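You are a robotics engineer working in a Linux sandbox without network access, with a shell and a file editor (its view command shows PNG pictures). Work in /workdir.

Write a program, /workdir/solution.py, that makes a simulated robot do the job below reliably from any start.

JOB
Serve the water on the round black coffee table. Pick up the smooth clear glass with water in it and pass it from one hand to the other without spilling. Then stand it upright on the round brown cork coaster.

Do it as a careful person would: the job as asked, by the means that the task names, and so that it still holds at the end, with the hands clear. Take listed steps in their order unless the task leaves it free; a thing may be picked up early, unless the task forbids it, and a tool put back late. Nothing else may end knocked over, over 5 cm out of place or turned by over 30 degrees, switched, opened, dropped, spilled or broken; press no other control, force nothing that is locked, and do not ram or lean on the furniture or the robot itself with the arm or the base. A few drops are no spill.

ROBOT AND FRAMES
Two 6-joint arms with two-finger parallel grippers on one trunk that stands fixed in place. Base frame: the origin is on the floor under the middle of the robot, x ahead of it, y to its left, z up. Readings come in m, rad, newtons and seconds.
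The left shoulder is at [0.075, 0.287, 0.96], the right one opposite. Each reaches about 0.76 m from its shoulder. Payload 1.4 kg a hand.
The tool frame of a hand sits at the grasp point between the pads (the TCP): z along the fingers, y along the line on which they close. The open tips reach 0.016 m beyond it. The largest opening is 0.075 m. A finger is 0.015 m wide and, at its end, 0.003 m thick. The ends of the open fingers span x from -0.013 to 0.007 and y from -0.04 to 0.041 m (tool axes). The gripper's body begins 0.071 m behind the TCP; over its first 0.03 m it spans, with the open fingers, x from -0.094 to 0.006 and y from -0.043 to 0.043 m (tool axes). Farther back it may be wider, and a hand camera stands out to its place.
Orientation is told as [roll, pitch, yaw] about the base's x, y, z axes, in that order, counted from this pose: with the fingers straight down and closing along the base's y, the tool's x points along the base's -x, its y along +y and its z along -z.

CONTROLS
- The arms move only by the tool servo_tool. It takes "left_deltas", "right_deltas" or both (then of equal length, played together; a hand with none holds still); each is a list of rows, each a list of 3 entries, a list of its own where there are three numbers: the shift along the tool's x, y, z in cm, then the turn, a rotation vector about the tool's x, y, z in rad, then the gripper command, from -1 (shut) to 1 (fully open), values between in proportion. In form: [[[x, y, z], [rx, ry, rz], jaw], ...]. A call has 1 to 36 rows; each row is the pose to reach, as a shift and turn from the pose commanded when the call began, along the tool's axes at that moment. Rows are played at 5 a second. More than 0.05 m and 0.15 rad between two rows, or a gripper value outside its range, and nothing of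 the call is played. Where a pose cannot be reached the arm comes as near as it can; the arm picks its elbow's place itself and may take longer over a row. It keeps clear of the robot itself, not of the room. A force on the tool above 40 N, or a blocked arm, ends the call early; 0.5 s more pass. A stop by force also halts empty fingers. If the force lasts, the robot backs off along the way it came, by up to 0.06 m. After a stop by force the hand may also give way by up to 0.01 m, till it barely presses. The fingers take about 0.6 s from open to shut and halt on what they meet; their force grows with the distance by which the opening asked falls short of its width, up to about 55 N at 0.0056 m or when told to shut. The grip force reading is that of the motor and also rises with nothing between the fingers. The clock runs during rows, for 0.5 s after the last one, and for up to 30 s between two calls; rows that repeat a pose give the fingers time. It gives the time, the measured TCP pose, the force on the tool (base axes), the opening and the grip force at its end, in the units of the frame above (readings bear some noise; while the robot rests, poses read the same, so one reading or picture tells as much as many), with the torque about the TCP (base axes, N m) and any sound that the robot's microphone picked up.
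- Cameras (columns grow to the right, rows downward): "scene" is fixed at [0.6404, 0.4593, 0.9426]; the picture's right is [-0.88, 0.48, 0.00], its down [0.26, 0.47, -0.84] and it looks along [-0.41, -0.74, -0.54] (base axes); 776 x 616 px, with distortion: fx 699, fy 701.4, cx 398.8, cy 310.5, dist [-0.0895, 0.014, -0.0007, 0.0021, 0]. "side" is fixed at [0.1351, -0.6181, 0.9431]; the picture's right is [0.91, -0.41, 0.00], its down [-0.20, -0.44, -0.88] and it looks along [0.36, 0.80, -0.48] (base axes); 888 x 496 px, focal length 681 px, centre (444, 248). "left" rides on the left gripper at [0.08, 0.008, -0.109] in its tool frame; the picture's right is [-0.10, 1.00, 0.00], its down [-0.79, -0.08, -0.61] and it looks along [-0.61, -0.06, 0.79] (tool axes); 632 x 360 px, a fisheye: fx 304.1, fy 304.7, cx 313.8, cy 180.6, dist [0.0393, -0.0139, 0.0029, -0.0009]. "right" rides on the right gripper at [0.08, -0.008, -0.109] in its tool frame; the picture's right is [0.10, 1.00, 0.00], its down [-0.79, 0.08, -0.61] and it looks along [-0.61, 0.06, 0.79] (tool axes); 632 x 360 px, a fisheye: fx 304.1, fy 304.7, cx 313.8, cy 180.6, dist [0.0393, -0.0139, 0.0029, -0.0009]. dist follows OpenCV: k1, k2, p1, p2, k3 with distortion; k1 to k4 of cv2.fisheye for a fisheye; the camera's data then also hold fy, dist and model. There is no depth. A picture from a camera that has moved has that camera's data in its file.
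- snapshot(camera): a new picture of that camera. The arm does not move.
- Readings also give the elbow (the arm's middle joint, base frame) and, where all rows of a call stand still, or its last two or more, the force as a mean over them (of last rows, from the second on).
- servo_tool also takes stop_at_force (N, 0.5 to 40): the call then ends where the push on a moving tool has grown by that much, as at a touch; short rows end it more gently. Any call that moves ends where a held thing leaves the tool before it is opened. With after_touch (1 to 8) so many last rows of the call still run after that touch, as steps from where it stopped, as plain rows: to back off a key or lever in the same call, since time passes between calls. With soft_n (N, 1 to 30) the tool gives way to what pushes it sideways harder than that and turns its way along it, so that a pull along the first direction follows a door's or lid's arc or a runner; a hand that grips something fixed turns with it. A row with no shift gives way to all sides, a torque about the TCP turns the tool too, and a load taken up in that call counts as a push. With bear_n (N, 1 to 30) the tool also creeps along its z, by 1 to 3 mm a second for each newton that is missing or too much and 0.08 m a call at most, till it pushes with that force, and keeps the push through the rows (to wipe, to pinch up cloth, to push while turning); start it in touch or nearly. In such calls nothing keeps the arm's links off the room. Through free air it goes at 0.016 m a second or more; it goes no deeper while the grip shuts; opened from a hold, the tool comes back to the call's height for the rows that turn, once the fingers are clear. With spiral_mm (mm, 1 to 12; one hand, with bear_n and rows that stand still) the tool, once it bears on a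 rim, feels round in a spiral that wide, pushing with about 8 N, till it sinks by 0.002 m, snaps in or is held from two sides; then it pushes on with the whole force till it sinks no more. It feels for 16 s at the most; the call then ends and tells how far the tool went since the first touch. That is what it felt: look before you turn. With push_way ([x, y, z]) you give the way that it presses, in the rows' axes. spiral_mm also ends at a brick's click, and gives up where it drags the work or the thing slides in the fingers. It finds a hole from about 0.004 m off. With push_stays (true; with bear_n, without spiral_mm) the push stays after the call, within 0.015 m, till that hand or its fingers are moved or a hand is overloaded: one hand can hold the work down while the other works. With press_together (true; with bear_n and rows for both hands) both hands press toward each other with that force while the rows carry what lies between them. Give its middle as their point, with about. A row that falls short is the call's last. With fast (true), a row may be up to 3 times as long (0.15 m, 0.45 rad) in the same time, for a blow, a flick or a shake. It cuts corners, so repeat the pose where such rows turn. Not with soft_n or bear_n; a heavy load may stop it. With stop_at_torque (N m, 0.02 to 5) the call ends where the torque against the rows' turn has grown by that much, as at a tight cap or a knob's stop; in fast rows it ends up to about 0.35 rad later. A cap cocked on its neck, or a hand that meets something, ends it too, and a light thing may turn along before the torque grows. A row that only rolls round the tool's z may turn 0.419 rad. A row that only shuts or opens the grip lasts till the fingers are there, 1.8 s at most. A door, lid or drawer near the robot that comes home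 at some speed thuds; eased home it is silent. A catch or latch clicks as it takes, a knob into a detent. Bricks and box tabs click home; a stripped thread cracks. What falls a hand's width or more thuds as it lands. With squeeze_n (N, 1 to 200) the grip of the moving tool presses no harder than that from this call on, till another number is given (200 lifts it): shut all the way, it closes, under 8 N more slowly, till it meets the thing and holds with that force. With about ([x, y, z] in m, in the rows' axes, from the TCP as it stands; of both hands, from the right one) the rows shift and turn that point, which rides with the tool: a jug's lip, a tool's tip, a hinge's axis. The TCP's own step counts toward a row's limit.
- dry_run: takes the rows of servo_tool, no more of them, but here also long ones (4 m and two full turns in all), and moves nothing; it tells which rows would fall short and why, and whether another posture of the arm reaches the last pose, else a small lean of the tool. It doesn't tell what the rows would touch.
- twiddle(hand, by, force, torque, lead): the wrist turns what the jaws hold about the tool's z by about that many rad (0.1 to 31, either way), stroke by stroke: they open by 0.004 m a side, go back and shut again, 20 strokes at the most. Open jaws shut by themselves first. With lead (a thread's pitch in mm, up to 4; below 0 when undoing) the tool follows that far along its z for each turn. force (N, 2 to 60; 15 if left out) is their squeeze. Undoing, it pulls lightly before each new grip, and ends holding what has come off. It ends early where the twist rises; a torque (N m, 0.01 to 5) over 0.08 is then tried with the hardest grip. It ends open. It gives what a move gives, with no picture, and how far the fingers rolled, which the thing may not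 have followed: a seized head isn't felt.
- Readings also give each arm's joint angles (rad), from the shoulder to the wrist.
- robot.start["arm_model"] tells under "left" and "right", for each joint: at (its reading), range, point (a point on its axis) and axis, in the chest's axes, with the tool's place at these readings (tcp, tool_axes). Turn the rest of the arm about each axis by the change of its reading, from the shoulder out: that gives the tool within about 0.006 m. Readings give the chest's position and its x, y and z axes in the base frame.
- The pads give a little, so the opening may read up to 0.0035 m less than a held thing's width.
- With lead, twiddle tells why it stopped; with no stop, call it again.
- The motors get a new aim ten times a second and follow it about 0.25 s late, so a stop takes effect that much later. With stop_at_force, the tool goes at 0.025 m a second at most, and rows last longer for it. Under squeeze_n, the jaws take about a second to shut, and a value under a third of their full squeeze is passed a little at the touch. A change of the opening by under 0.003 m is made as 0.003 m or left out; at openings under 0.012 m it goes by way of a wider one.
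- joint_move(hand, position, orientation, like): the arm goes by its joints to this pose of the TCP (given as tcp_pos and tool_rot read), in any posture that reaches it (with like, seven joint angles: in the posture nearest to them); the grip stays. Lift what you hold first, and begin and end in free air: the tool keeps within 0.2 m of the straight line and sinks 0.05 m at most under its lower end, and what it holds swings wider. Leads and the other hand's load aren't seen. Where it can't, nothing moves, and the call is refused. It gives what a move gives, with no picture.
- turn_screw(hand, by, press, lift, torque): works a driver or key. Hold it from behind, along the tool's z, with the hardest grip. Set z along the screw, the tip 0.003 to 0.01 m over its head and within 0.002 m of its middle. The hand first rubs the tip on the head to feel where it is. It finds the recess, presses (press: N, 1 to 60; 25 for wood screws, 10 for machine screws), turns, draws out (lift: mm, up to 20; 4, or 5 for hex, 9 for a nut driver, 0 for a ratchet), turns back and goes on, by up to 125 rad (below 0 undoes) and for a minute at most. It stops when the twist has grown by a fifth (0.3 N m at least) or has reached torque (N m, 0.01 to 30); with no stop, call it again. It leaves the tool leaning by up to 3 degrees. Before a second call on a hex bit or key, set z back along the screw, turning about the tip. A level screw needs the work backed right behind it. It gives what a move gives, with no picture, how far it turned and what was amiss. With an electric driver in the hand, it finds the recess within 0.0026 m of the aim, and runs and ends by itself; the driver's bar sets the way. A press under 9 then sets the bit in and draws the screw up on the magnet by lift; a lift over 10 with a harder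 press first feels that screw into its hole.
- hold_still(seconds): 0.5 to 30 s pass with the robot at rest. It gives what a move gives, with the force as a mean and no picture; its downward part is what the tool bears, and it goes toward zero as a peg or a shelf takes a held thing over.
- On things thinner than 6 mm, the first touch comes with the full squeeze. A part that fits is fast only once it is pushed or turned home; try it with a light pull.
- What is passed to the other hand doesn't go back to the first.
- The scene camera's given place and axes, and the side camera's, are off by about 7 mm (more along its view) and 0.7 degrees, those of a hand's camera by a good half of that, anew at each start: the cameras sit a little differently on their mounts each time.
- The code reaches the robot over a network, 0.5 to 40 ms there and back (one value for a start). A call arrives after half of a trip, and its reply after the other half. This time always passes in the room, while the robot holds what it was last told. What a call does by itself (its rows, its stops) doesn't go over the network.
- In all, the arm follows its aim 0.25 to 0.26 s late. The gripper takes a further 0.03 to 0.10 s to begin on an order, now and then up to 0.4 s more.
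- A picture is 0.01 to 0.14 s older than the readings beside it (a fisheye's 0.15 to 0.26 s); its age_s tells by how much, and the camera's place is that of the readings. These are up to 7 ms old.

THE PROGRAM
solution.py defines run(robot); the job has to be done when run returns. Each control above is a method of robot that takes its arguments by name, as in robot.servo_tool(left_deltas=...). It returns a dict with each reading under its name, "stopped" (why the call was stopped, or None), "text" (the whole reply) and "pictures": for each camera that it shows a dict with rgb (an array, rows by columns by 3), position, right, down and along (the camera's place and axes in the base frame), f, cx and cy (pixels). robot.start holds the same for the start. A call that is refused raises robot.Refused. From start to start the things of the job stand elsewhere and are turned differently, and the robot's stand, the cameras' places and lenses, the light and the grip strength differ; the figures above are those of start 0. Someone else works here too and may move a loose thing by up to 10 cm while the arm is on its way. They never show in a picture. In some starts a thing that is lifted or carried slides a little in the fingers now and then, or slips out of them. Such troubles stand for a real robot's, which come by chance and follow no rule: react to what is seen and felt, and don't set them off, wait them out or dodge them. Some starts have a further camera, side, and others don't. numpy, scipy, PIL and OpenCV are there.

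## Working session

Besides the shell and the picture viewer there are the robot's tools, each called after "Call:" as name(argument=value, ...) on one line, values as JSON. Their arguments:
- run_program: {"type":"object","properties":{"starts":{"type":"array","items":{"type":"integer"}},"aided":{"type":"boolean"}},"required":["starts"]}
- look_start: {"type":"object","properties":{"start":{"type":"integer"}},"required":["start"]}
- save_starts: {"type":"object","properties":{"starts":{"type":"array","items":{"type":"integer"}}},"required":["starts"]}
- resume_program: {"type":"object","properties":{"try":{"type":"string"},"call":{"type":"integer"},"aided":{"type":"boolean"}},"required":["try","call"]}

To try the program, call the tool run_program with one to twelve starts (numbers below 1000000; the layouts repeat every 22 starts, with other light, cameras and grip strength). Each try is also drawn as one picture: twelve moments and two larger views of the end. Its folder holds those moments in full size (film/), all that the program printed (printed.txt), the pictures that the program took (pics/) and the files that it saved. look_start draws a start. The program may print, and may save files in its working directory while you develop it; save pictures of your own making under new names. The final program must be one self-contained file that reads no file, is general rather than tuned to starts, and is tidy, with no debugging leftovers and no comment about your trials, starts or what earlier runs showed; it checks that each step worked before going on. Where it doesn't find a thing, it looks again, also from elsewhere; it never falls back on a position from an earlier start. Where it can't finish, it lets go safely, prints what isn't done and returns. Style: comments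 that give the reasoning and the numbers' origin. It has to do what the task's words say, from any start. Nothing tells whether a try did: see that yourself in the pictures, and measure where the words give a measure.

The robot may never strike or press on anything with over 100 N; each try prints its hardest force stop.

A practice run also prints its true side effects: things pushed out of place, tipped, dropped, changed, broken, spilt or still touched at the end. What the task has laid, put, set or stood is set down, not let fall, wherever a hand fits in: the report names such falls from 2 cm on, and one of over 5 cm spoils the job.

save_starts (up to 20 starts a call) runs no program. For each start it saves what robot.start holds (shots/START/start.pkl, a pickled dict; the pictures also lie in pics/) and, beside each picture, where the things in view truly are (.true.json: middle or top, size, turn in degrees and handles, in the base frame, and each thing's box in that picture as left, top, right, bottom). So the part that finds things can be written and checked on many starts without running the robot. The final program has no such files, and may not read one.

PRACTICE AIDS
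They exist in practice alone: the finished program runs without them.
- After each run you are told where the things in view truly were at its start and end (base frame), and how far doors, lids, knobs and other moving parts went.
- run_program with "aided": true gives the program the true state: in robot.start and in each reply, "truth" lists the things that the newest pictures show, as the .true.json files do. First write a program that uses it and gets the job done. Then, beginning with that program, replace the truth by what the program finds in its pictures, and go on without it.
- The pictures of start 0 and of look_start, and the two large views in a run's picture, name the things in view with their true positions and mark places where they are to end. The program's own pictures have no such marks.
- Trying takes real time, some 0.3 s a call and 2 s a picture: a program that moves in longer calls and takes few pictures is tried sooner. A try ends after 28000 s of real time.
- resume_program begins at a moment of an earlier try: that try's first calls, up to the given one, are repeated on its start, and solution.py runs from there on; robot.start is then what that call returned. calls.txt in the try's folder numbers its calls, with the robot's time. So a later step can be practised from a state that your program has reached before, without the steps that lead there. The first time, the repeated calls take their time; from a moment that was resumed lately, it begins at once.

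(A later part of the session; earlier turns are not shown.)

Call:
run_program(starts=[312,313,314,315,316,317,318,319,320,321,322,323])

```text
start 312: the program ran to its end; ended at 174 s after 155 calls; force stops 0; side effects: none; picture: runs/029_start312/film.png
truly, at the start (base frame, m): used clear glass middle [0.517, -0.09, 0.484], turned 118.0 degrees; coaster middle [0.409, -0.023, 0.428], turned 130.0 degrees; used amber glass middle [0.614, -0.229, 0.486], turned 45.0 degrees; used paper cup middle [0.57, 0.036, 0.464], turned 10.0 degrees; used paper cup middle [0.702, -0.107, 0.464], turned 165.0 degrees; used smoked glass middle [0.705, -0.005, 0.486], turned 45.0 degrees; round coffee table middle [0.569, -0.098, 0.212], turned 45.0 degrees
truly, at the end (base frame, m): used clear glass middle [0.411, -0.026, 0.49], turned 123.0 degrees; coaster middle [0.41, -0.024, 0.428], turned 130.0 degrees; used paper cup middle [0.57, 0.036, 0.464], turned 10.0 degrees; used amber glass middle [0.614, -0.229, 0.486], turned 45.0 degrees; used smoked glass middle [0.705, -0.005, 0.486], turned 45.0 degrees; used paper cup middle [0.702, -0.107, 0.464], turned 165.0 degrees; round coffee table middle [0.569, -0.098, 0.212], turned 45.0 degrees
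Done: the glass was passed from hand to hand and stands on the coaster.

start 313: the program ran to its end; ended at 176 s after 155 calls; force stops 0; side effects: none; picture: runs/029_start313/film.png
truly, at the start (base frame, m): used clear glass middle [0.527, -0.155, 0.484], turned -103.0 degrees; coaster middle [0.395, -0.073, 0.428], turned 76.0 degrees; used paper cup middle [0.572, 0.038, 0.464], turned 10.0 degrees; used amber glass middle [0.616, -0.227, 0.486], turned 45.0 degrees; used smoked glass middle [0.707, -0.003, 0.486], turned 45.0 degrees; used paper cup middle [0.704, -0.105, 0.464], turned 165.0 degrees; round coffee table middle [0.571, -0.096, 0.212], turned 45.0 degrees
truly, at the end (base frame, m): used clear glass middle [0.394, -0.075, 0.49], turned -122.0 degrees; coaster middle [0.396, -0.073, 0.428], turned 76.0 degrees; used paper cup middle [0.572, 0.038, 0.464], turned 10.0 degrees; used amber glass middle [0.616, -0.227, 0.486], turned 45.0 degrees; used smoked glass middle [0.707, -0.003, 0.486], turned 45.0 degrees; used paper cup middle [0.704, -0.105, 0.464], turned 165.0 degrees; round coffee table middle [0.571, -0.096, 0.212], turned 45.0 degrees
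Done: the glass was passed from hand to hand and stands on the coaster.

start 314: the program ran to its end; ended at 174 s after 161 calls; force stops 0; side effects: none; picture: runs/029_start314/film.png
truly, at the start (base frame, m): used clear glass middle [0.46, -0.198, 0.484], turned 93.0 degrees; coaster middle [0.488, -0.008, 0.428], turned 45.0 degrees; used paper cup middle [0.611, 0.033, 0.464], turned 10.0 degrees; used amber glass middle [0.655, -0.232, 0.486], turned 45.0 degrees; used smoked glass middle [0.746, -0.008, 0.486], turned 45.0 degrees
truly, at the end (base frame, m): used clear glass middle [0.49, -0.007, 0.49], turned 101.0 degrees; coaster middle [0.489, -0.008, 0.428], turned 45.0 degrees; used paper cup middle [0.611, 0.033, 0.464], turned 10.0 degrees; used amber glass middle [0.655, -0.232, 0.486], turned 45.0 degrees; used smoked glass middle [0.746, -0.008, 0.486], turned 45.0 degrees; used paper cup middle [0.743, -0.11, 0.464], turned 165.0 degrees; round coffee table middle [0.61, -0.101, 0.212], turned 45.0 degrees
Done: the glass was passed from hand to hand and stands on the coaster.

start 315: the program ran to its end; ended at 172 s after 161 calls; force stops 0; side effects: none; picture: runs/029_start315/film.png
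truly, at the start (base frame, m): used clear glass middle [0.563, -0.15, 0.484], turned 148.0 degrees; coaster middle [0.492, 0.038, 0.428], turned -123.0 degrees; used amber glass middle [0.705, -0.141, 0.486], turned 45.0 degrees; used paper cup middle [0.661, 0.125, 0.464], turned 10.0 degrees
truly, at the end (base frame, m): used clear glass middle [0.494, 0.038, 0.49], turned 163.0 degrees; coaster middle [0.492, 0.038, 0.428], turned -123.0 degrees; used paper cup middle [0.661, 0.125, 0.464], turned 10.0 degrees; used amber glass middle [0.705, -0.141, 0.486], turned 45.0 degrees; used smoked glass middle [0.796, 0.083, 0.486], turned 45.0 degrees
Done: the glass was passed from hand to hand and stands on the coaster.

start 316: the program ran to its end; ended at 234 s after 212 calls; force stops 0; side effects: none; picture: runs/029_start316/film.png
truly, at the start (base frame, m): used clear glass middle [0.442, -0.12, 0.484], turned -21.0 degrees; coaster middle [0.504, 0.052, 0.428], turned -45.0 degrees; used paper cup middle [0.569, 0.146, 0.464], turned 10.0 degrees; used amber glass middle [0.613, -0.119, 0.486], turned 45.0 degrees; used smoked glass middle [0.704, 0.104, 0.486], turned 45.0 degrees; used paper cup middle [0.701, 0.002, 0.464], turned 165.0 degrees
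truly, at the end (base frame, m): used clear glass middle [0.5, 0.055, 0.49], turned -55.0 degrees; coaster middle [0.505, 0.051, 0.428], turned -45.0 degrees; used paper cup middle [0.569, 0.146, 0.464], turned 10.0 degrees; used amber glass middle [0.613, -0.119, 0.486], turned 45.0 degrees; used smoked glass middle [0.704, 0.104, 0.486], turned 45.0 degrees; used paper cup middle [0.701, 0.002, 0.464], turned 165.0 degrees; round coffee table middle [0.569, 0.011, 0.212], turned 45.0 degrees
Setback: the glass has slid in the right hand.
Done: the glass was passed from hand to hand and stands on the coaster.

start 317: the program ran to its end; ended at 155 s after 143 calls; force stops 0; side effects: none; picture: runs/029_start317/film.png
truly, at the start (base frame, m): used clear glass middle [0.47, -0.092, 0.484], turned -37.0 degrees; coaster middle [0.526, 0.026, 0.428], turned 45.0 degrees; used paper cup middle [0.649, 0.067, 0.464], turned 10.0 degrees; used amber glass middle [0.692, -0.198, 0.486], turned 45.0 degrees
truly, at the end (base frame, m): used clear glass middle [0.536, 0.024, 0.49], turned -33.0 degrees; coaster middle [0.526, 0.025, 0.428], turned 45.0 degrees; used paper cup middle [0.649, 0.067, 0.464], turned 10.0 degrees; used amber glass middle [0.692, -0.198, 0.486], turned 45.0 degrees; used smoked glass middle [0.783, 0.025, 0.486], turned 45.0 degrees; used paper cup middle [0.78, -0.077, 0.464], turned 165.0 degrees
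Done: the glass was passed from hand to hand and stands on the coaster.

start 318: the program ran to its end; ended at 160 s after 149 calls; force stops 0; side effects: none; picture: runs/029_start318/film.png
truly, at the start (base frame, m): used clear glass middle [0.376, -0.01, 0.484], turned 155.0 degrees; coaster middle [0.47, 0.085, 0.428], turned 48.0 degrees; used paper cup middle [0.543, 0.172, 0.464], turned 10.0 degrees; used amber glass middle [0.587, -0.093, 0.486], turned 45.0 degrees; used smoked glass middle [0.678, 0.13, 0.486], turned 45.0 degrees; used paper cup middle [0.675, 0.029, 0.464], turned 165.0 degrees
truly, at the end (base frame, m): used clear glass middle [0.469, 0.087, 0.49], turned 83.0 degrees; coaster middle [0.47, 0.084, 0.428], turned 48.0 degrees; used paper cup middle [0.543, 0.172, 0.464], turned 10.0 degrees; used amber glass middle [0.587, -0.093, 0.486], turned 45.0 degrees; used smoked glass middle [0.678, 0.13, 0.486], turned 45.0 degrees; used paper cup middle [0.675, 0.029, 0.464], turned 165.0 degrees; round coffee table middle [0.542, 0.037, 0.212], turned 45.0 degrees
Done: the glass was passed from hand to hand and stands on the coaster.

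start 319: the program ran to its end; ended at 155 s after 143 calls; force stops 0; side effects: none; picture: runs/029_start319/film.png
truly, at the start (base frame, m): used clear glass middle [0.496, -0.032, 0.484], turned -134.0 degrees; coaster middle [0.434, 0.073, 0.428], turned 133.0 degrees; used paper cup middle [0.606, 0.143, 0.464], turned 10.0 degrees; used amber glass middle [0.65, -0.122, 0.486], turned 45.0 degrees; used smoked glass middle [0.741, 0.101, 0.486], turned 45.0 degrees; used paper cup middle [0.738, 0.0, 0.464], turned 165.0 degrees
truly, at the end (base frame, m): used clear glass middle [0.435, 0.072, 0.49], turned -133.0 degrees; coaster middle [0.435, 0.073, 0.428], turned 133.0 degrees; used paper cup middle [0.606, 0.143, 0.464], turned 10.0 degrees; used amber glass middle [0.65, -0.122, 0.486], turned 45.0 degrees; used smoked glass middle [0.741, 0.101, 0.486], turned 45.0 degrees; used paper cup middle [0.738, 0.0, 0.464], turned 165.0 degrees
Done: the glass was passed from hand to hand and stands on the coaster.

start 320: the program ran to its end; ended at 162 s after 149 calls; force stops 0; side effects: none; picture: runs/029_start320/film.png
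truly, at the start (base frame, m): used clear glass middle [0.57, -0.058, 0.484], turned -89.0 degrees; coaster middle [0.463, 0.039, 0.428], turned 9.0 degrees; used paper cup middle [0.506, 0.156, 0.464], turned 55.0 degrees; used smoked glass middle [0.631, 0.222, 0.486], turned 90.0 degrees; used paper cup middle [0.701, 0.148, 0.464], turned -150.0 degrees
truly, at the end (base frame, m): used clear glass middle [0.46, 0.042, 0.49], turned -92.0 degrees; coaster middle [0.463, 0.039, 0.428], turned 9.0 degrees; used paper cup middle [0.506, 0.156, 0.464], turned 55.0 degrees; used smoked glass middle [0.631, 0.222, 0.486], turned 90.0 degrees; used paper cup middle [0.701, 0.148, 0.464], turned -150.0 degrees; used amber glass middle [0.725, 0.0, 0.486], turned 90.0 degrees; round coffee table middle [0.601, 0.06, 0.212], turned 90.0 degrees
Done: the glass was passed from hand to hand and stands on the coaster.

start 321: the program ran to its end; ended at 156 s after 143 calls; force stops 0; side effects: none; picture: runs/029_start321/film.png
truly, at the start (base frame, m): used clear glass middle [0.397, 0.119, 0.484], turned 40.0 degrees; coaster middle [0.367, 0.244, 0.428], turned -142.0 degrees; used paper cup middle [0.492, 0.294, 0.464], turned 10.0 degrees; used amber glass middle [0.536, 0.028, 0.486], turned 45.0 degrees; used smoked glass middle [0.627, 0.252, 0.486], turned 45.0 degrees; used paper cup middle [0.624, 0.15, 0.464], turned 165.0 degrees; round coffee table middle [0.491, 0.159, 0.212], turned 45.0 degrees
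truly, at the end (base frame, m): used clear glass middle [0.366, 0.241, 0.49], turned 40.0 degrees; coaster middle [0.367, 0.244, 0.428], turned -142.0 degrees; used paper cup middle [0.492, 0.294, 0.464], turned 10.0 degrees; used amber glass middle [0.536, 0.028, 0.486], turned 45.0 degrees; used smoked glass middle [0.627, 0.252, 0.486], turned 45.0 degrees; used paper cup middle [0.624, 0.15, 0.464], turned 165.0 degrees; round coffee table middle [0.491, 0.159, 0.212], turned 45.0 degrees
Done: the glass was passed from hand to hand and stands on the coaster.

start 322: the program ran to its end; ended at 153 s after 137 calls; force stops 0; side effects: none; picture: runs/029_start322/film.png
truly, at the start (base frame, m): used clear glass middle [0.576, -0.004, 0.484], turned -90.0 degrees; coaster middle [0.42, 0.051, 0.428], turned 48.0 degrees; used amber glass middle [0.639, -0.133, 0.486], turned 45.0 degrees; used paper cup middle [0.596, 0.132, 0.464], turned 10.0 degrees; used paper cup middle [0.727, -0.011, 0.464], turned 165.0 degrees; round coffee table middle [0.595, -0.002, 0.212], turned 45.0 degrees; used smoked glass middle [0.73, 0.091, 0.486], turned 45.0 degrees
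truly, at the end (base frame, m): used clear glass middle [0.419, 0.054, 0.49], turned -58.0 degrees; coaster middle [0.42, 0.051, 0.428], turned 48.0 degrees; used paper cup middle [0.596, 0.132, 0.464], turned 10.0 degrees; used amber glass middle [0.639, -0.133, 0.486], turned 45.0 degrees; used smoked glass middle [0.73, 0.091, 0.486], turned 45.0 degrees; used paper cup middle [0.727, -0.011, 0.464], turned 165.0 degrees
Done: the glass was passed from hand to hand and stands on the coaster.

start 323: the program ran to its end; ended at 165 s after 149 calls; force stops 0; side effects: none; picture: runs/029_start323/film.png
truly, at the start (base frame, m): used clear glass middle [0.494, -0.226, 0.484], turned 84.0 degrees; coaster middle [0.419, 0.035, 0.428], turned -41.0 degrees; used paper cup middle [0.579, 0.066, 0.464], turned 10.0 degrees; used amber glass middle [0.622, -0.199, 0.486], turned 45.0 degrees; used smoked glass middle [0.713, 0.024, 0.486], turned 45.0 degrees; used paper cup middle [0.71, -0.077, 0.464], turned 165.0 degrees
truly, at the end (base frame, m): used clear glass middle [0.418, 0.035, 0.49], turned 75.0 degrees; coaster middle [0.42, 0.034, 0.428], turned -40.0 degrees; used paper cup middle [0.579, 0.066, 0.464], turned 10.0 degrees; used amber glass middle [0.622, -0.199, 0.486], turned 45.0 degrees; used smoked glass middle [0.713, 0.024, 0.486], turned 45.0 degrees; used paper cup middle [0.71, -0.077, 0.464], turned 165.0 degrees; round coffee table middle [0.578, -0.069, 0.212], turned 45.0 degrees
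Done: the glass was passed from hand to hand and stands on the coaster.
```

View /workdir/runs/029_start316/film.png

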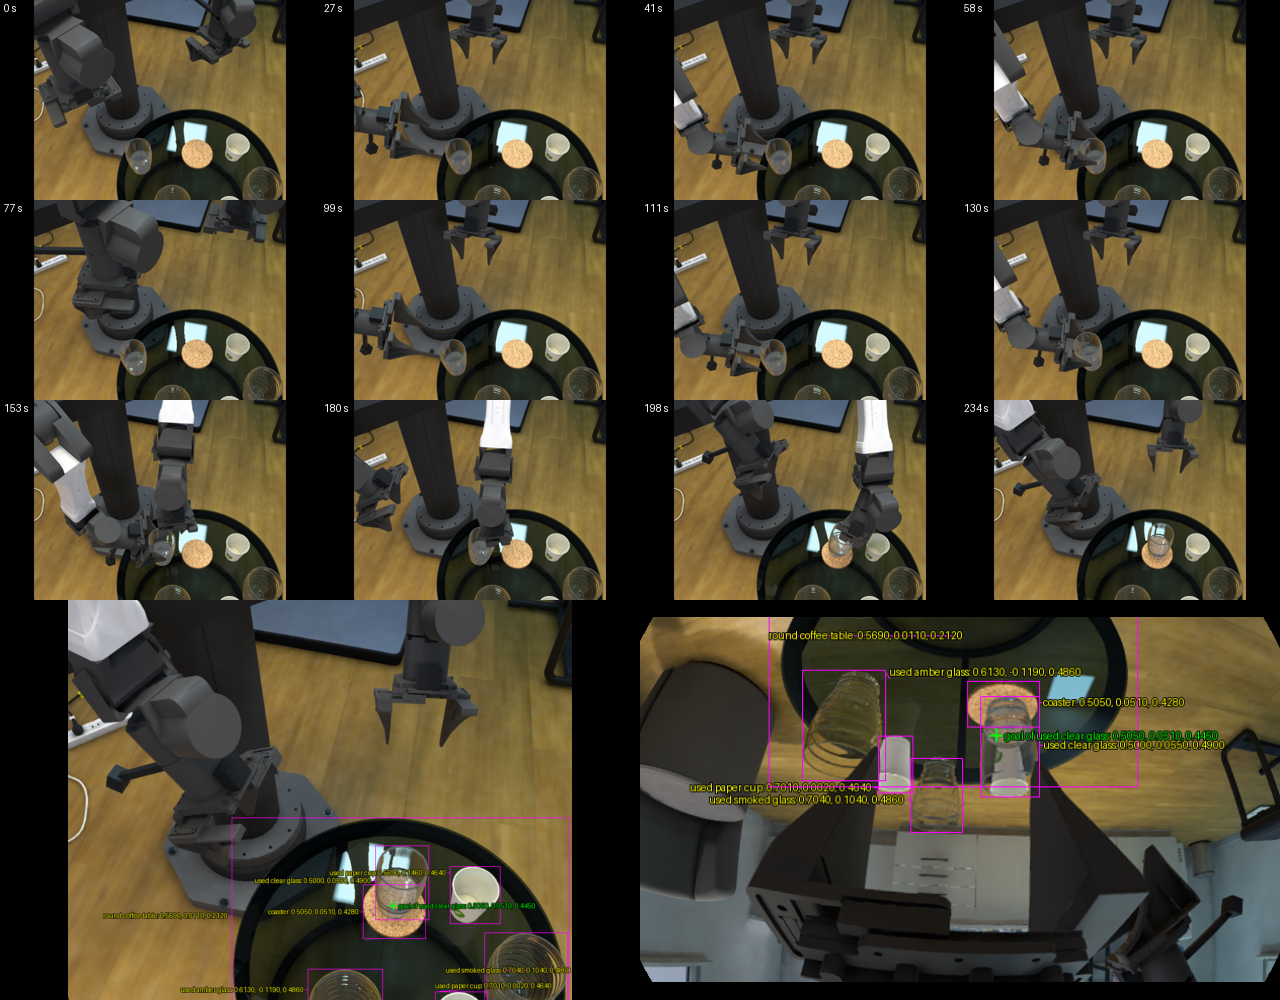

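View /workdir/runs/029_start317/film.png

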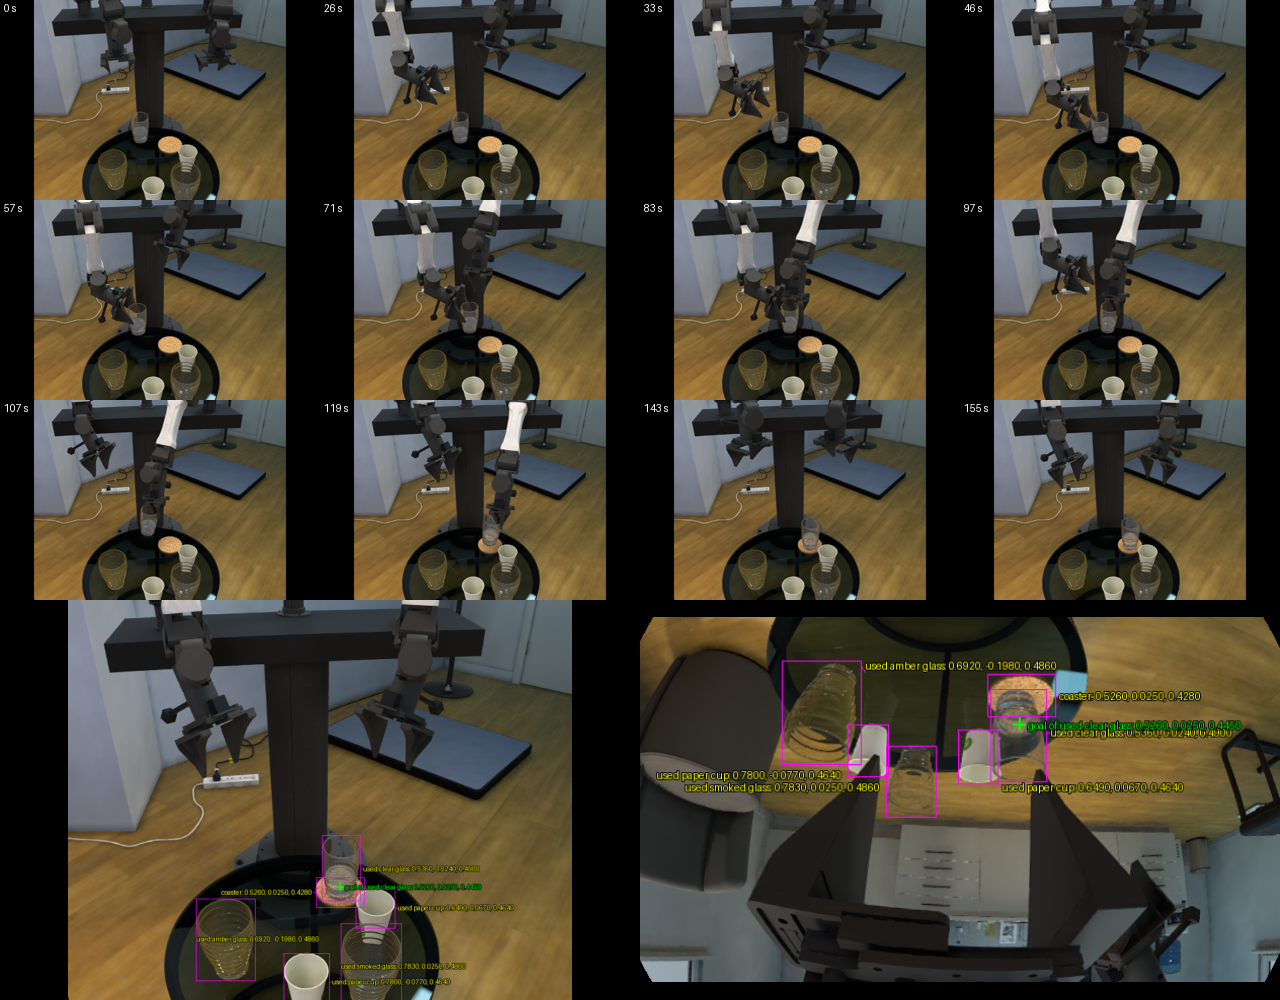

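```bash
cd /workdir/runs/029_start317; ls; ls film pics | head -100; cat printed.txt; head -c 3000 calls.txt
```

```text
calls.txt
film
film.png
pics
printed.txt
solution.py
film:
00_0s.png
01_26s.png
02_33s.png
03_46s.png
04_57s.png
05_71s.png
06_83s.png
07_97s.png
08_107s.png
09_119s.png
10_143s.png
11_155s.png

pics:
000_left.json
000_left.png
000_right.json
000_right.png
000_scene.json
000_scene.png
000_side.json
000_side.png
003_scene.json
003_scene.png
004_right.json
004_right.png
005_left.json
005_left.png
006_side.json
006_side.png
009_left.json
009_left.png
010_right.json
010_right.png
014_left.json
014_left.png
015_right.json
015_right.png
018_left.json
018_left.png
019_right.json
019_right.png
023_scene.json
023_scene.png
024_right.json
024_right.png
025_left.json
025_left.png
026_side.json
026_side.png
030_scene.json
030_scene.png
031_right.json
031_right.png
032_left.json
032_left.png
033_side.json
033_side.png
039_scene.json
039_scene.png
040_right.json
040_right.png
041_left.json
041_left.png
042_side.json
042_side.png
056_scene.json
056_scene.png
057_right.json
057_right.png
058_left.json
058_left.png
059_side.json
059_side.png
063_scene.json
063_scene.png
064_right.json
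064_right.png
065_left.json
065_left.png
066_side.json
066_side.png
075_scene.json
075_scene.png
076_right.json
076_right.png
077_left.json
077_left.png
078_side.json
078_side.png
084_scene.json
084_scene.png
085_right.json
085_right.png
086_left.json
086_left.png
087_side.json
087_side.png
100_scene.json
Done: the glass was passed from hand to hand and stands on the coaster.
1 2.7 s servo_tool
2 3.7 s hold_still
3 3.8 s snapshot
4 3.8 s snapshot
5 3.8 s snapshot
6 3.9 s snapshot
7 7.0 s servo_tool
8 8.0 s hold_still
9 8.1 s snapshot
10 8.1 s snapshot
11 10.2 s servo_tool
12 11.3 s hold_still
13 11.3 s snapshot
14 11.3 s snapshot
15 13.8 s servo_tool
16 14.9 s hold_still
17 14.9 s snapshot
18 14.9 s snapshot
19 25.9 s servo_tool
20 27.0 s hold_still
21 27.0 s snapshot
22 27.0 s snapshot
23 27.1 s snapshot
24 27.1 s snapshot
25 32.0 s servo_tool
26 33.0 s hold_still
27 33.0 s snapshot
28 33.1 s snapshot
29 33.1 s snapshot
30 33.1 s snapshot
31 38.0 s servo_tool
32 38.9 s servo_tool
33 39.8 s servo_tool
34 40.9 s hold_still
35 40.9 s snapshot
36 40.9 s snapshot
37 40.9 s snapshot
38 41.0 s snapshot
39 44.4 s servo_tool
40 45.3 s servo_tool
41 46.2 s servo_tool
42 49.4 s servo_tool
43 50.9 s servo_tool
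44 52.4 s servo_tool
45 54.5 s servo_tool
46 55.5 s servo_tool
47 56.4 s servo_tool
48 57.4 s hold_still
49 57.4 s snapshot
50 57.5 s snapshot
51 57.5 s snapshot
52 57.5 s snapshot
53 62.2 s servo_tool
54 63.2 s hold_still
55 63.3 s snapshot
56 63.3 s snapshot
57 63.3 s snapshot
58 63.4 s snapshot
59 66.3 s servo_tool
60 67.3 s servo_tool
61 70.6 s servo_tool
62 72.7 s servo_tool
63 73.7 s servo_tool
64 74.6 s servo_tool
65 75.6 s hold_still
66 75.6 s snapshot
67 75.7 s snapshot
68 75.7 s snapshot
69 75.7 s snapshot
70 78.7 s servo_tool
71 83.2 s servo_tool
72 84.7 s servo_tool
73 85.7 s hold_still
74 85.7 s snapshot
75 85.8 s snapshot
76 85.8 s snapshot
77 85.8 s snapshot
78 88.6 s servo_tool
79 89.5 s servo_tool
80 91.1 s servo_tool
81 94.6 s servo_tool
82 97.1 s servo_tool
83 99.9 s servo_tool
84 100.8 s servo_tool
85 101.8 s servo_tool
86 102.8 s hold_still
87 102.8 s snapshot
88 102.8 s snapshot
89 102.8 s snapshot
90 102.9 s snapshot
91 105.5 s servo_tool
92 106.5 s hold_still
93 106.5 s snapshot
94 106.6 s snapshot
95 106.6 s snapshot
96 106.6 s snapshot
97 109.8 s servo_tool
98 110.8 s hold_still
99 110.8 s snapshot
100 110.9 s snapshot
101 110.9 s snapshot
102 110.9 s snapshot
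103 114.2 s servo_tool
104 115.2 s hold_still
105 115.2 s snapshot
106 115.2 s snapshot
107 115.2 s snapshot
108 115.3 s snapshot
109 118.4 s servo_tool
110 119.4 s hold_still
111 119.4 s snapshot
112 119.5 s snapshot
113 119.5 s snapshot
114 119.5 s snapshot
115 123.2 s servo_tool
116 124.4 s servo_tool
117 125.9 s servo_tool
118 126.8 s servo_tool
119 127.7 s servo_tool
120 129.5 s servo_tool
121 131.0 s servo_tool
122 131.9 s servo_tool
123 133.4 s servo_tool
124 137.8 s servo_tool
125 139.3 s servo_tool
126 142.7 s servo_tool
127 143.7 s hold_still
128 143.7 s snapshot
129 143.7 s snapshot
130 143.7 s snapshot
131 143.8 s snapshot
132 146.9 s servo_tool
133 147.9 s hold_still
134 148.0 s snapshot
135 148.0 s snapshot
136 150.1 s servo_tool
137 151.2 s hold_still
138 151.2 s snapshot
139 151.2 s snapshot
140 153.7 s servo_tool
141 154.7 s hold_still
142 154.8 s snapshot
143 154.8 s snapshot
```

Call:
run_program(starts=[324,325,326,327,328,329,330,331,332,333,334,335])

```text
start 324: the program ran to its end; ended at 241 s after 224 calls; force stops 0; side effects: none; picture: runs/030_start324/film.png
truly, at the start (base frame, m): used clear glass middle [0.615, -0.091, 0.484], turned 130.0 degrees; coaster middle [0.503, 0.069, 0.428], turned -142.0 degrees; used paper cup middle [0.684, 0.15, 0.464], turned 10.0 degrees; used amber glass middle [0.728, -0.115, 0.486], turned 45.0 degrees; used smoked glass middle [0.819, 0.108, 0.486], turned 45.0 degrees
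truly, at the end (base frame, m): used clear glass middle [0.504, 0.071, 0.49], turned 164.0 degrees; coaster middle [0.504, 0.07, 0.428], turned -142.0 degrees; used paper cup middle [0.684, 0.15, 0.464], turned 10.0 degrees; used amber glass middle [0.728, -0.115, 0.486], turned 45.0 degrees; used smoked glass middle [0.819, 0.108, 0.486], turned 45.0 degrees
Setback: the glass has slid in the right hand.
Done: the glass was passed from hand to hand and stands on the coaster.

start 325: the program ran to its end; ended at 292 s after 263 calls; force stops 0; side effects: none; picture: runs/030_start325/film.png
truly, at the start (base frame, m): used clear glass middle [0.375, -0.036, 0.484], turned -155.0 degrees; coaster middle [0.503, 0.034, 0.428], turned -38.0 degrees; used paper cup middle [0.551, 0.164, 0.464], turned 10.0 degrees; used amber glass middle [0.595, -0.101, 0.486], turned 45.0 degrees; used smoked glass middle [0.686, 0.123, 0.486], turned 45.0 degrees; used paper cup middle [0.683, 0.021, 0.464], turned 165.0 degrees; round coffee table middle [0.55, 0.03, 0.212], turned 45.0 degrees
truly, at the end (base frame, m): used clear glass middle [0.507, 0.036, 0.49], turned -168.0 degrees; coaster middle [0.504, 0.034, 0.428], turned -38.0 degrees; used paper cup middle [0.551, 0.164, 0.464], turned 10.0 degrees; used amber glass middle [0.595, -0.101, 0.486], turned 45.0 degrees; used smoked glass middle [0.686, 0.123, 0.486], turned 45.0 degrees; used paper cup middle [0.683, 0.021, 0.464], turned 165.0 degrees; round coffee table middle [0.55, 0.03, 0.212], turned 45.0 degrees
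Setback: the glass has slid in the right hand.
Setback: the glass has slid in the right hand.
Done: the glass was passed from hand to hand and stands on the coaster.

start 326: the program ran to its end; ended at 176 s after 161 calls; force stops 0; side effects: none; picture: runs/030_start326/film.png
truly, at the start (base frame, m): used clear glass middle [0.296, -0.094, 0.484], turned -57.0 degrees; coaster middle [0.392, -0.023, 0.428], turned -134.0 degrees; used amber glass middle [0.543, -0.229, 0.486], turned 45.0 degrees; used paper cup middle [0.499, 0.036, 0.464], turned 10.0 degrees; used smoked glass middle [0.634, -0.005, 0.486], turned 45.0 degrees; used paper cup middle [0.631, -0.107, 0.464], turned 165.0 degrees
truly, at the end (base frame, m): used clear glass middle [0.392, -0.029, 0.49], turned -100.0 degrees; coaster middle [0.393, -0.024, 0.428], turned -134.0 degrees; used amber glass middle [0.543, -0.229, 0.486], turned 45.0 degrees; used paper cup middle [0.499, 0.036, 0.464], turned 10.0 degrees; used smoked glass middle [0.634, -0.005, 0.486], turned 45.0 degrees; used paper cup middle [0.631, -0.107, 0.464], turned 165.0 degrees; round coffee table middle [0.498, -0.098, 0.212], turned 45.0 degrees
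Done: the glass was passed from hand to hand and stands on the coaster.

start 327: the program ran to its end; ended at 162 s after 143 calls; force stops 0; side effects: none; picture: runs/030_start327/film.png
truly, at the start (base frame, m): used clear glass middle [0.544, -0.028, 0.484], turned -14.0 degrees; coaster middle [0.568, 0.139, 0.428], turned 125.0 degrees; used paper cup middle [0.718, 0.184, 0.464], turned 10.0 degrees
truly, at the end (base frame, m): used clear glass middle [0.562, 0.138, 0.49], turned 19.0 degrees; coaster middle [0.568, 0.139, 0.428], turned 125.0 degrees; used paper cup middle [0.718, 0.184, 0.464], turned 10.0 degrees; used amber glass middle [0.762, -0.081, 0.486], turned 45.0 degrees
Done: the glass was passed from hand to hand and stands on the coaster.

start 328: the program ran to its end; ended at 148 s after 137 calls; force stops 0; side effects: none; picture: runs/030_start328/film.png
truly, at the start (base frame, m): used clear glass middle [0.517, -0.059, 0.484], turned -37.0 degrees; coaster middle [0.553, 0.078, 0.428], turned -74.0 degrees; used amber glass middle [0.549, -0.228, 0.486], turned 0.0 degrees; used paper cup middle [0.697, -0.204, 0.464], turned 120.0 degrees; used paper cup middle [0.706, -0.01, 0.464], turned -35.0 degrees; round coffee table middle [0.61, -0.104, 0.212], turned 0.0 degrees; used smoked glass middle [0.771, -0.134, 0.486], turned 0.0 degrees
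truly, at the end (base frame, m): used clear glass middle [0.551, 0.08, 0.49], turned -26.0 degrees; coaster middle [0.553, 0.078, 0.428], turned -74.0 degrees; used amber glass middle [0.549, -0.228, 0.486], turned 0.0 degrees; used paper cup middle [0.697, -0.204, 0.464], turned 120.0 degrees; used paper cup middle [0.706, -0.01, 0.464], turned -35.0 degrees; used smoked glass middle [0.771, -0.134, 0.486], turned 0.0 degrees; round coffee table middle [0.61, -0.104, 0.212], turned 0.0 degrees
Done: the glass was passed from hand to hand and stands on the coaster.

start 329: the program ran to its end; ended at 230 s after 212 calls; force stops 0; side effects: none; picture: runs/030_start329/film.png
truly, at the start (base frame, m): used clear glass middle [0.494, -0.167, 0.484], turned -47.0 degrees; coaster middle [0.449, 0.036, 0.428], turned -4.0 degrees; used paper cup middle [0.608, 0.074, 0.464], turned 10.0 degrees; used amber glass middle [0.651, -0.191, 0.486], turned 45.0 degrees; used smoked glass middle [0.742, 0.032, 0.486], turned 45.0 degrees; used paper cup middle [0.739, -0.07, 0.464], turned 165.0 degrees
truly, at the end (base frame, m): used clear glass middle [0.449, 0.037, 0.49], turned -43.0 degrees; coaster middle [0.449, 0.036, 0.428], turned -4.0 degrees; used paper cup middle [0.608, 0.074, 0.464], turned 10.0 degrees; used amber glass middle [0.651, -0.191, 0.486], turned 45.0 degrees; used smoked glass middle [0.742, 0.032, 0.486], turned 45.0 degrees; used paper cup middle [0.739, -0.07, 0.464], turned 165.0 degrees; round coffee table middle [0.607, -0.061, 0.212], turned 45.0 degrees
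Setback: the glass has slid in the right hand.
Done: the glass was passed from hand to hand and stands on the coaster.

start 330: the program ran to its end; ended at 170 s after 155 calls; force stops 0; side effects: none; picture: runs/030_start330/film.png
truly, at the start (base frame, m): used clear glass middle [0.474, -0.223, 0.484], turned -46.0 degrees; coaster middle [0.468, -0.021, 0.428], turned 9.0 degrees; used amber glass middle [0.591, -0.182, 0.486], turned 45.0 degrees; used paper cup middle [0.547, 0.084, 0.464], turned 10.0 degrees; used smoked glass middle [0.681, 0.042, 0.486], turned 45.0 degrees; used paper cup middle [0.678, -0.06, 0.464], turned 165.0 degrees
truly, at the end (base frame, m): used clear glass middle [0.464, -0.018, 0.49], turned -33.0 degrees; coaster middle [0.469, -0.022, 0.428], turned 9.0 degrees; used paper cup middle [0.547, 0.084, 0.464], turned 10.0 degrees; used amber glass middle [0.591, -0.182, 0.486], turned 45.0 degrees; used smoked glass middle [0.681, 0.042, 0.486], turned 45.0 degrees; used paper cup middle [0.678, -0.06, 0.464], turned 165.0 degrees; round coffee table middle [0.546, -0.051, 0.212], turned 45.0 degrees
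Done: the glass was passed from hand to hand and stands on the coaster.

start 331: the program ran to its end; ended at 148 s after 137 calls; force stops 0; side effects: none; picture: runs/030_start331/film.png
truly, at the start (base frame, m): used clear glass middle [0.46, -0.015, 0.484], turned 137.0 degrees; coaster middle [0.561, 0.058, 0.428], turned -32.0 degrees; used paper cup middle [0.625, 0.162, 0.464], turned 10.0 degrees; used amber glass middle [0.669, -0.103, 0.486], turned 45.0 degrees; used smoked glass middle [0.76, 0.121, 0.486], turned 45.0 degrees
truly, at the end (base frame, m): used clear glass middle [0.556, 0.059, 0.49], turned 113.0 degrees; coaster middle [0.562, 0.058, 0.428], turned -32.0 degrees; used paper cup middle [0.625, 0.162, 0.464], turned 10.0 degrees; used amber glass middle [0.669, -0.103, 0.486], turned 45.0 degrees; used smoked glass middle [0.76, 0.121, 0.486], turned 45.0 degrees; used paper cup middle [0.757, 0.019, 0.464], turned 165.0 degrees
Done: the glass was passed from hand to hand and stands on the coaster.

start 332: the program ran to its end; ended at 154 s after 143 calls; force stops 0; side effects: none; picture: runs/030_start332/film.png
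truly, at the start (base frame, m): used clear glass middle [0.392, -0.107, 0.484], turned 39.0 degrees; coaster middle [0.374, 0.027, 0.428], turned 39.0 degrees; used amber glass middle [0.595, -0.177, 0.486], turned 45.0 degrees; used paper cup middle [0.551, 0.088, 0.464], turned 10.0 degrees; used smoked glass middle [0.686, 0.046, 0.486], turned 45.0 degrees; used paper cup middle [0.683, -0.056, 0.464], turned 165.0 degrees; round coffee table middle [0.55, -0.047, 0.212], turned 45.0 degrees
truly, at the end (base frame, m): used clear glass middle [0.373, 0.026, 0.49], turned 23.0 degrees; coaster middle [0.374, 0.027, 0.428], turned 39.0 degrees; used paper cup middle [0.551, 0.088, 0.464], turned 10.0 degrees; used amber glass middle [0.595, -0.177, 0.486], turned 45.0 degrees; used smoked glass middle [0.686, 0.046, 0.486], turned 45.0 degrees; used paper cup middle [0.683, -0.056, 0.464], turned 165.0 degrees; round coffee table middle [0.55, -0.047, 0.212], turned 45.0 degrees
Done: the glass was passed from hand to hand and stands on the coaster.

start 333: the program ran to its end; ended at 152 s after 143 calls; force stops 0; side effects: none; picture: runs/030_start333/film.png
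truly, at the start (base frame, m): used clear glass middle [0.485, -0.126, 0.484], turned 66.0 degrees; coaster middle [0.438, 0.056, 0.428], turned 126.0 degrees; used amber glass middle [0.635, -0.141, 0.486], turned 45.0 degrees; used paper cup middle [0.591, 0.124, 0.464], turned 10.0 degrees; used paper cup middle [0.723, -0.019, 0.464], turned 165.0 degrees; used smoked glass middle [0.726, 0.082, 0.486], turned 45.0 degrees
truly, at the end (base frame, m): used clear glass middle [0.441, 0.056, 0.49], turned 69.0 degrees; coaster middle [0.439, 0.056, 0.428], turned 126.0 degrees; used paper cup middle [0.591, 0.124, 0.464], turned 10.0 degrees; used amber glass middle [0.635, -0.141, 0.486], turned 45.0 degrees; used smoked glass middle [0.726, 0.082, 0.486], turned 45.0 degrees; used paper cup middle [0.723, -0.019, 0.464], turned 165.0 degrees
Done: the glass was passed from hand to hand and stands on the coaster.

start 334: the program ran to its end; ended at 167 s after 155 calls; force stops 0; side effects: none; picture: runs/030_start334/film.png
truly, at the start (base frame, m): used clear glass middle [0.517, -0.09, 0.484], turned 118.0 degrees; coaster middle [0.409, -0.023, 0.428], turned 130.0 degrees; used paper cup middle [0.57, 0.036, 0.464], turned 10.0 degrees; used amber glass middle [0.614, -0.229, 0.486], turned 45.0 degrees; used smoked glass middle [0.705, -0.005, 0.486], turned 45.0 degrees; used paper cup middle [0.702, -0.107, 0.464], turned 165.0 degrees
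truly, at the end (base frame, m): used clear glass middle [0.411, -0.024, 0.49], turned 123.0 degrees; coaster middle [0.41, -0.024, 0.428], turned 130.0 degrees; used paper cup middle [0.57, 0.036, 0.464], turned 10.0 degrees; used amber glass middle [0.614, -0.229, 0.486], turned 45.0 degrees; used smoked glass middle [0.705, -0.005, 0.486], turned 45.0 degrees; used paper cup middle [0.702, -0.107, 0.464], turned 165.0 degrees; round coffee table middle [0.569, -0.098, 0.212], turned 45.0 degrees
Done: the glass was passed from hand to hand and stands on the coaster.

start 335: the program ran to its end; ended at 171 s after 155 calls; force stops 0; side effects: none; picture: runs/030_start335/film.png
truly, at the start (base frame, m): used clear glass middle [0.527, -0.155, 0.484], turned -103.0 degrees; coaster middle [0.395, -0.073, 0.428], turned 76.0 degrees; used paper cup middle [0.572, 0.038, 0.464], turned 10.0 degrees; used amber glass middle [0.616, -0.227, 0.486], turned 45.0 degrees; used smoked glass middle [0.707, -0.003, 0.486], turned 45.0 degrees; used paper cup middle [0.704, -0.105, 0.464], turned 165.0 degrees
truly, at the end (base frame, m): used clear glass middle [0.393, -0.073, 0.49], turned -122.0 degrees; coaster middle [0.396, -0.074, 0.428], turned 76.0 degrees; used paper cup middle [0.572, 0.038, 0.464], turned 10.0 degrees; used amber glass middle [0.616, -0.227, 0.486], turned 45.0 degrees; used smoked glass middle [0.707, -0.003, 0.486], turned 45.0 degrees; used paper cup middle [0.704, -0.105, 0.464], turned 165.0 degrees; round coffee table middle [0.571, -0.096, 0.212], turned 45.0 degrees
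Done: the glass was passed from hand to hand and stands on the coaster.
```

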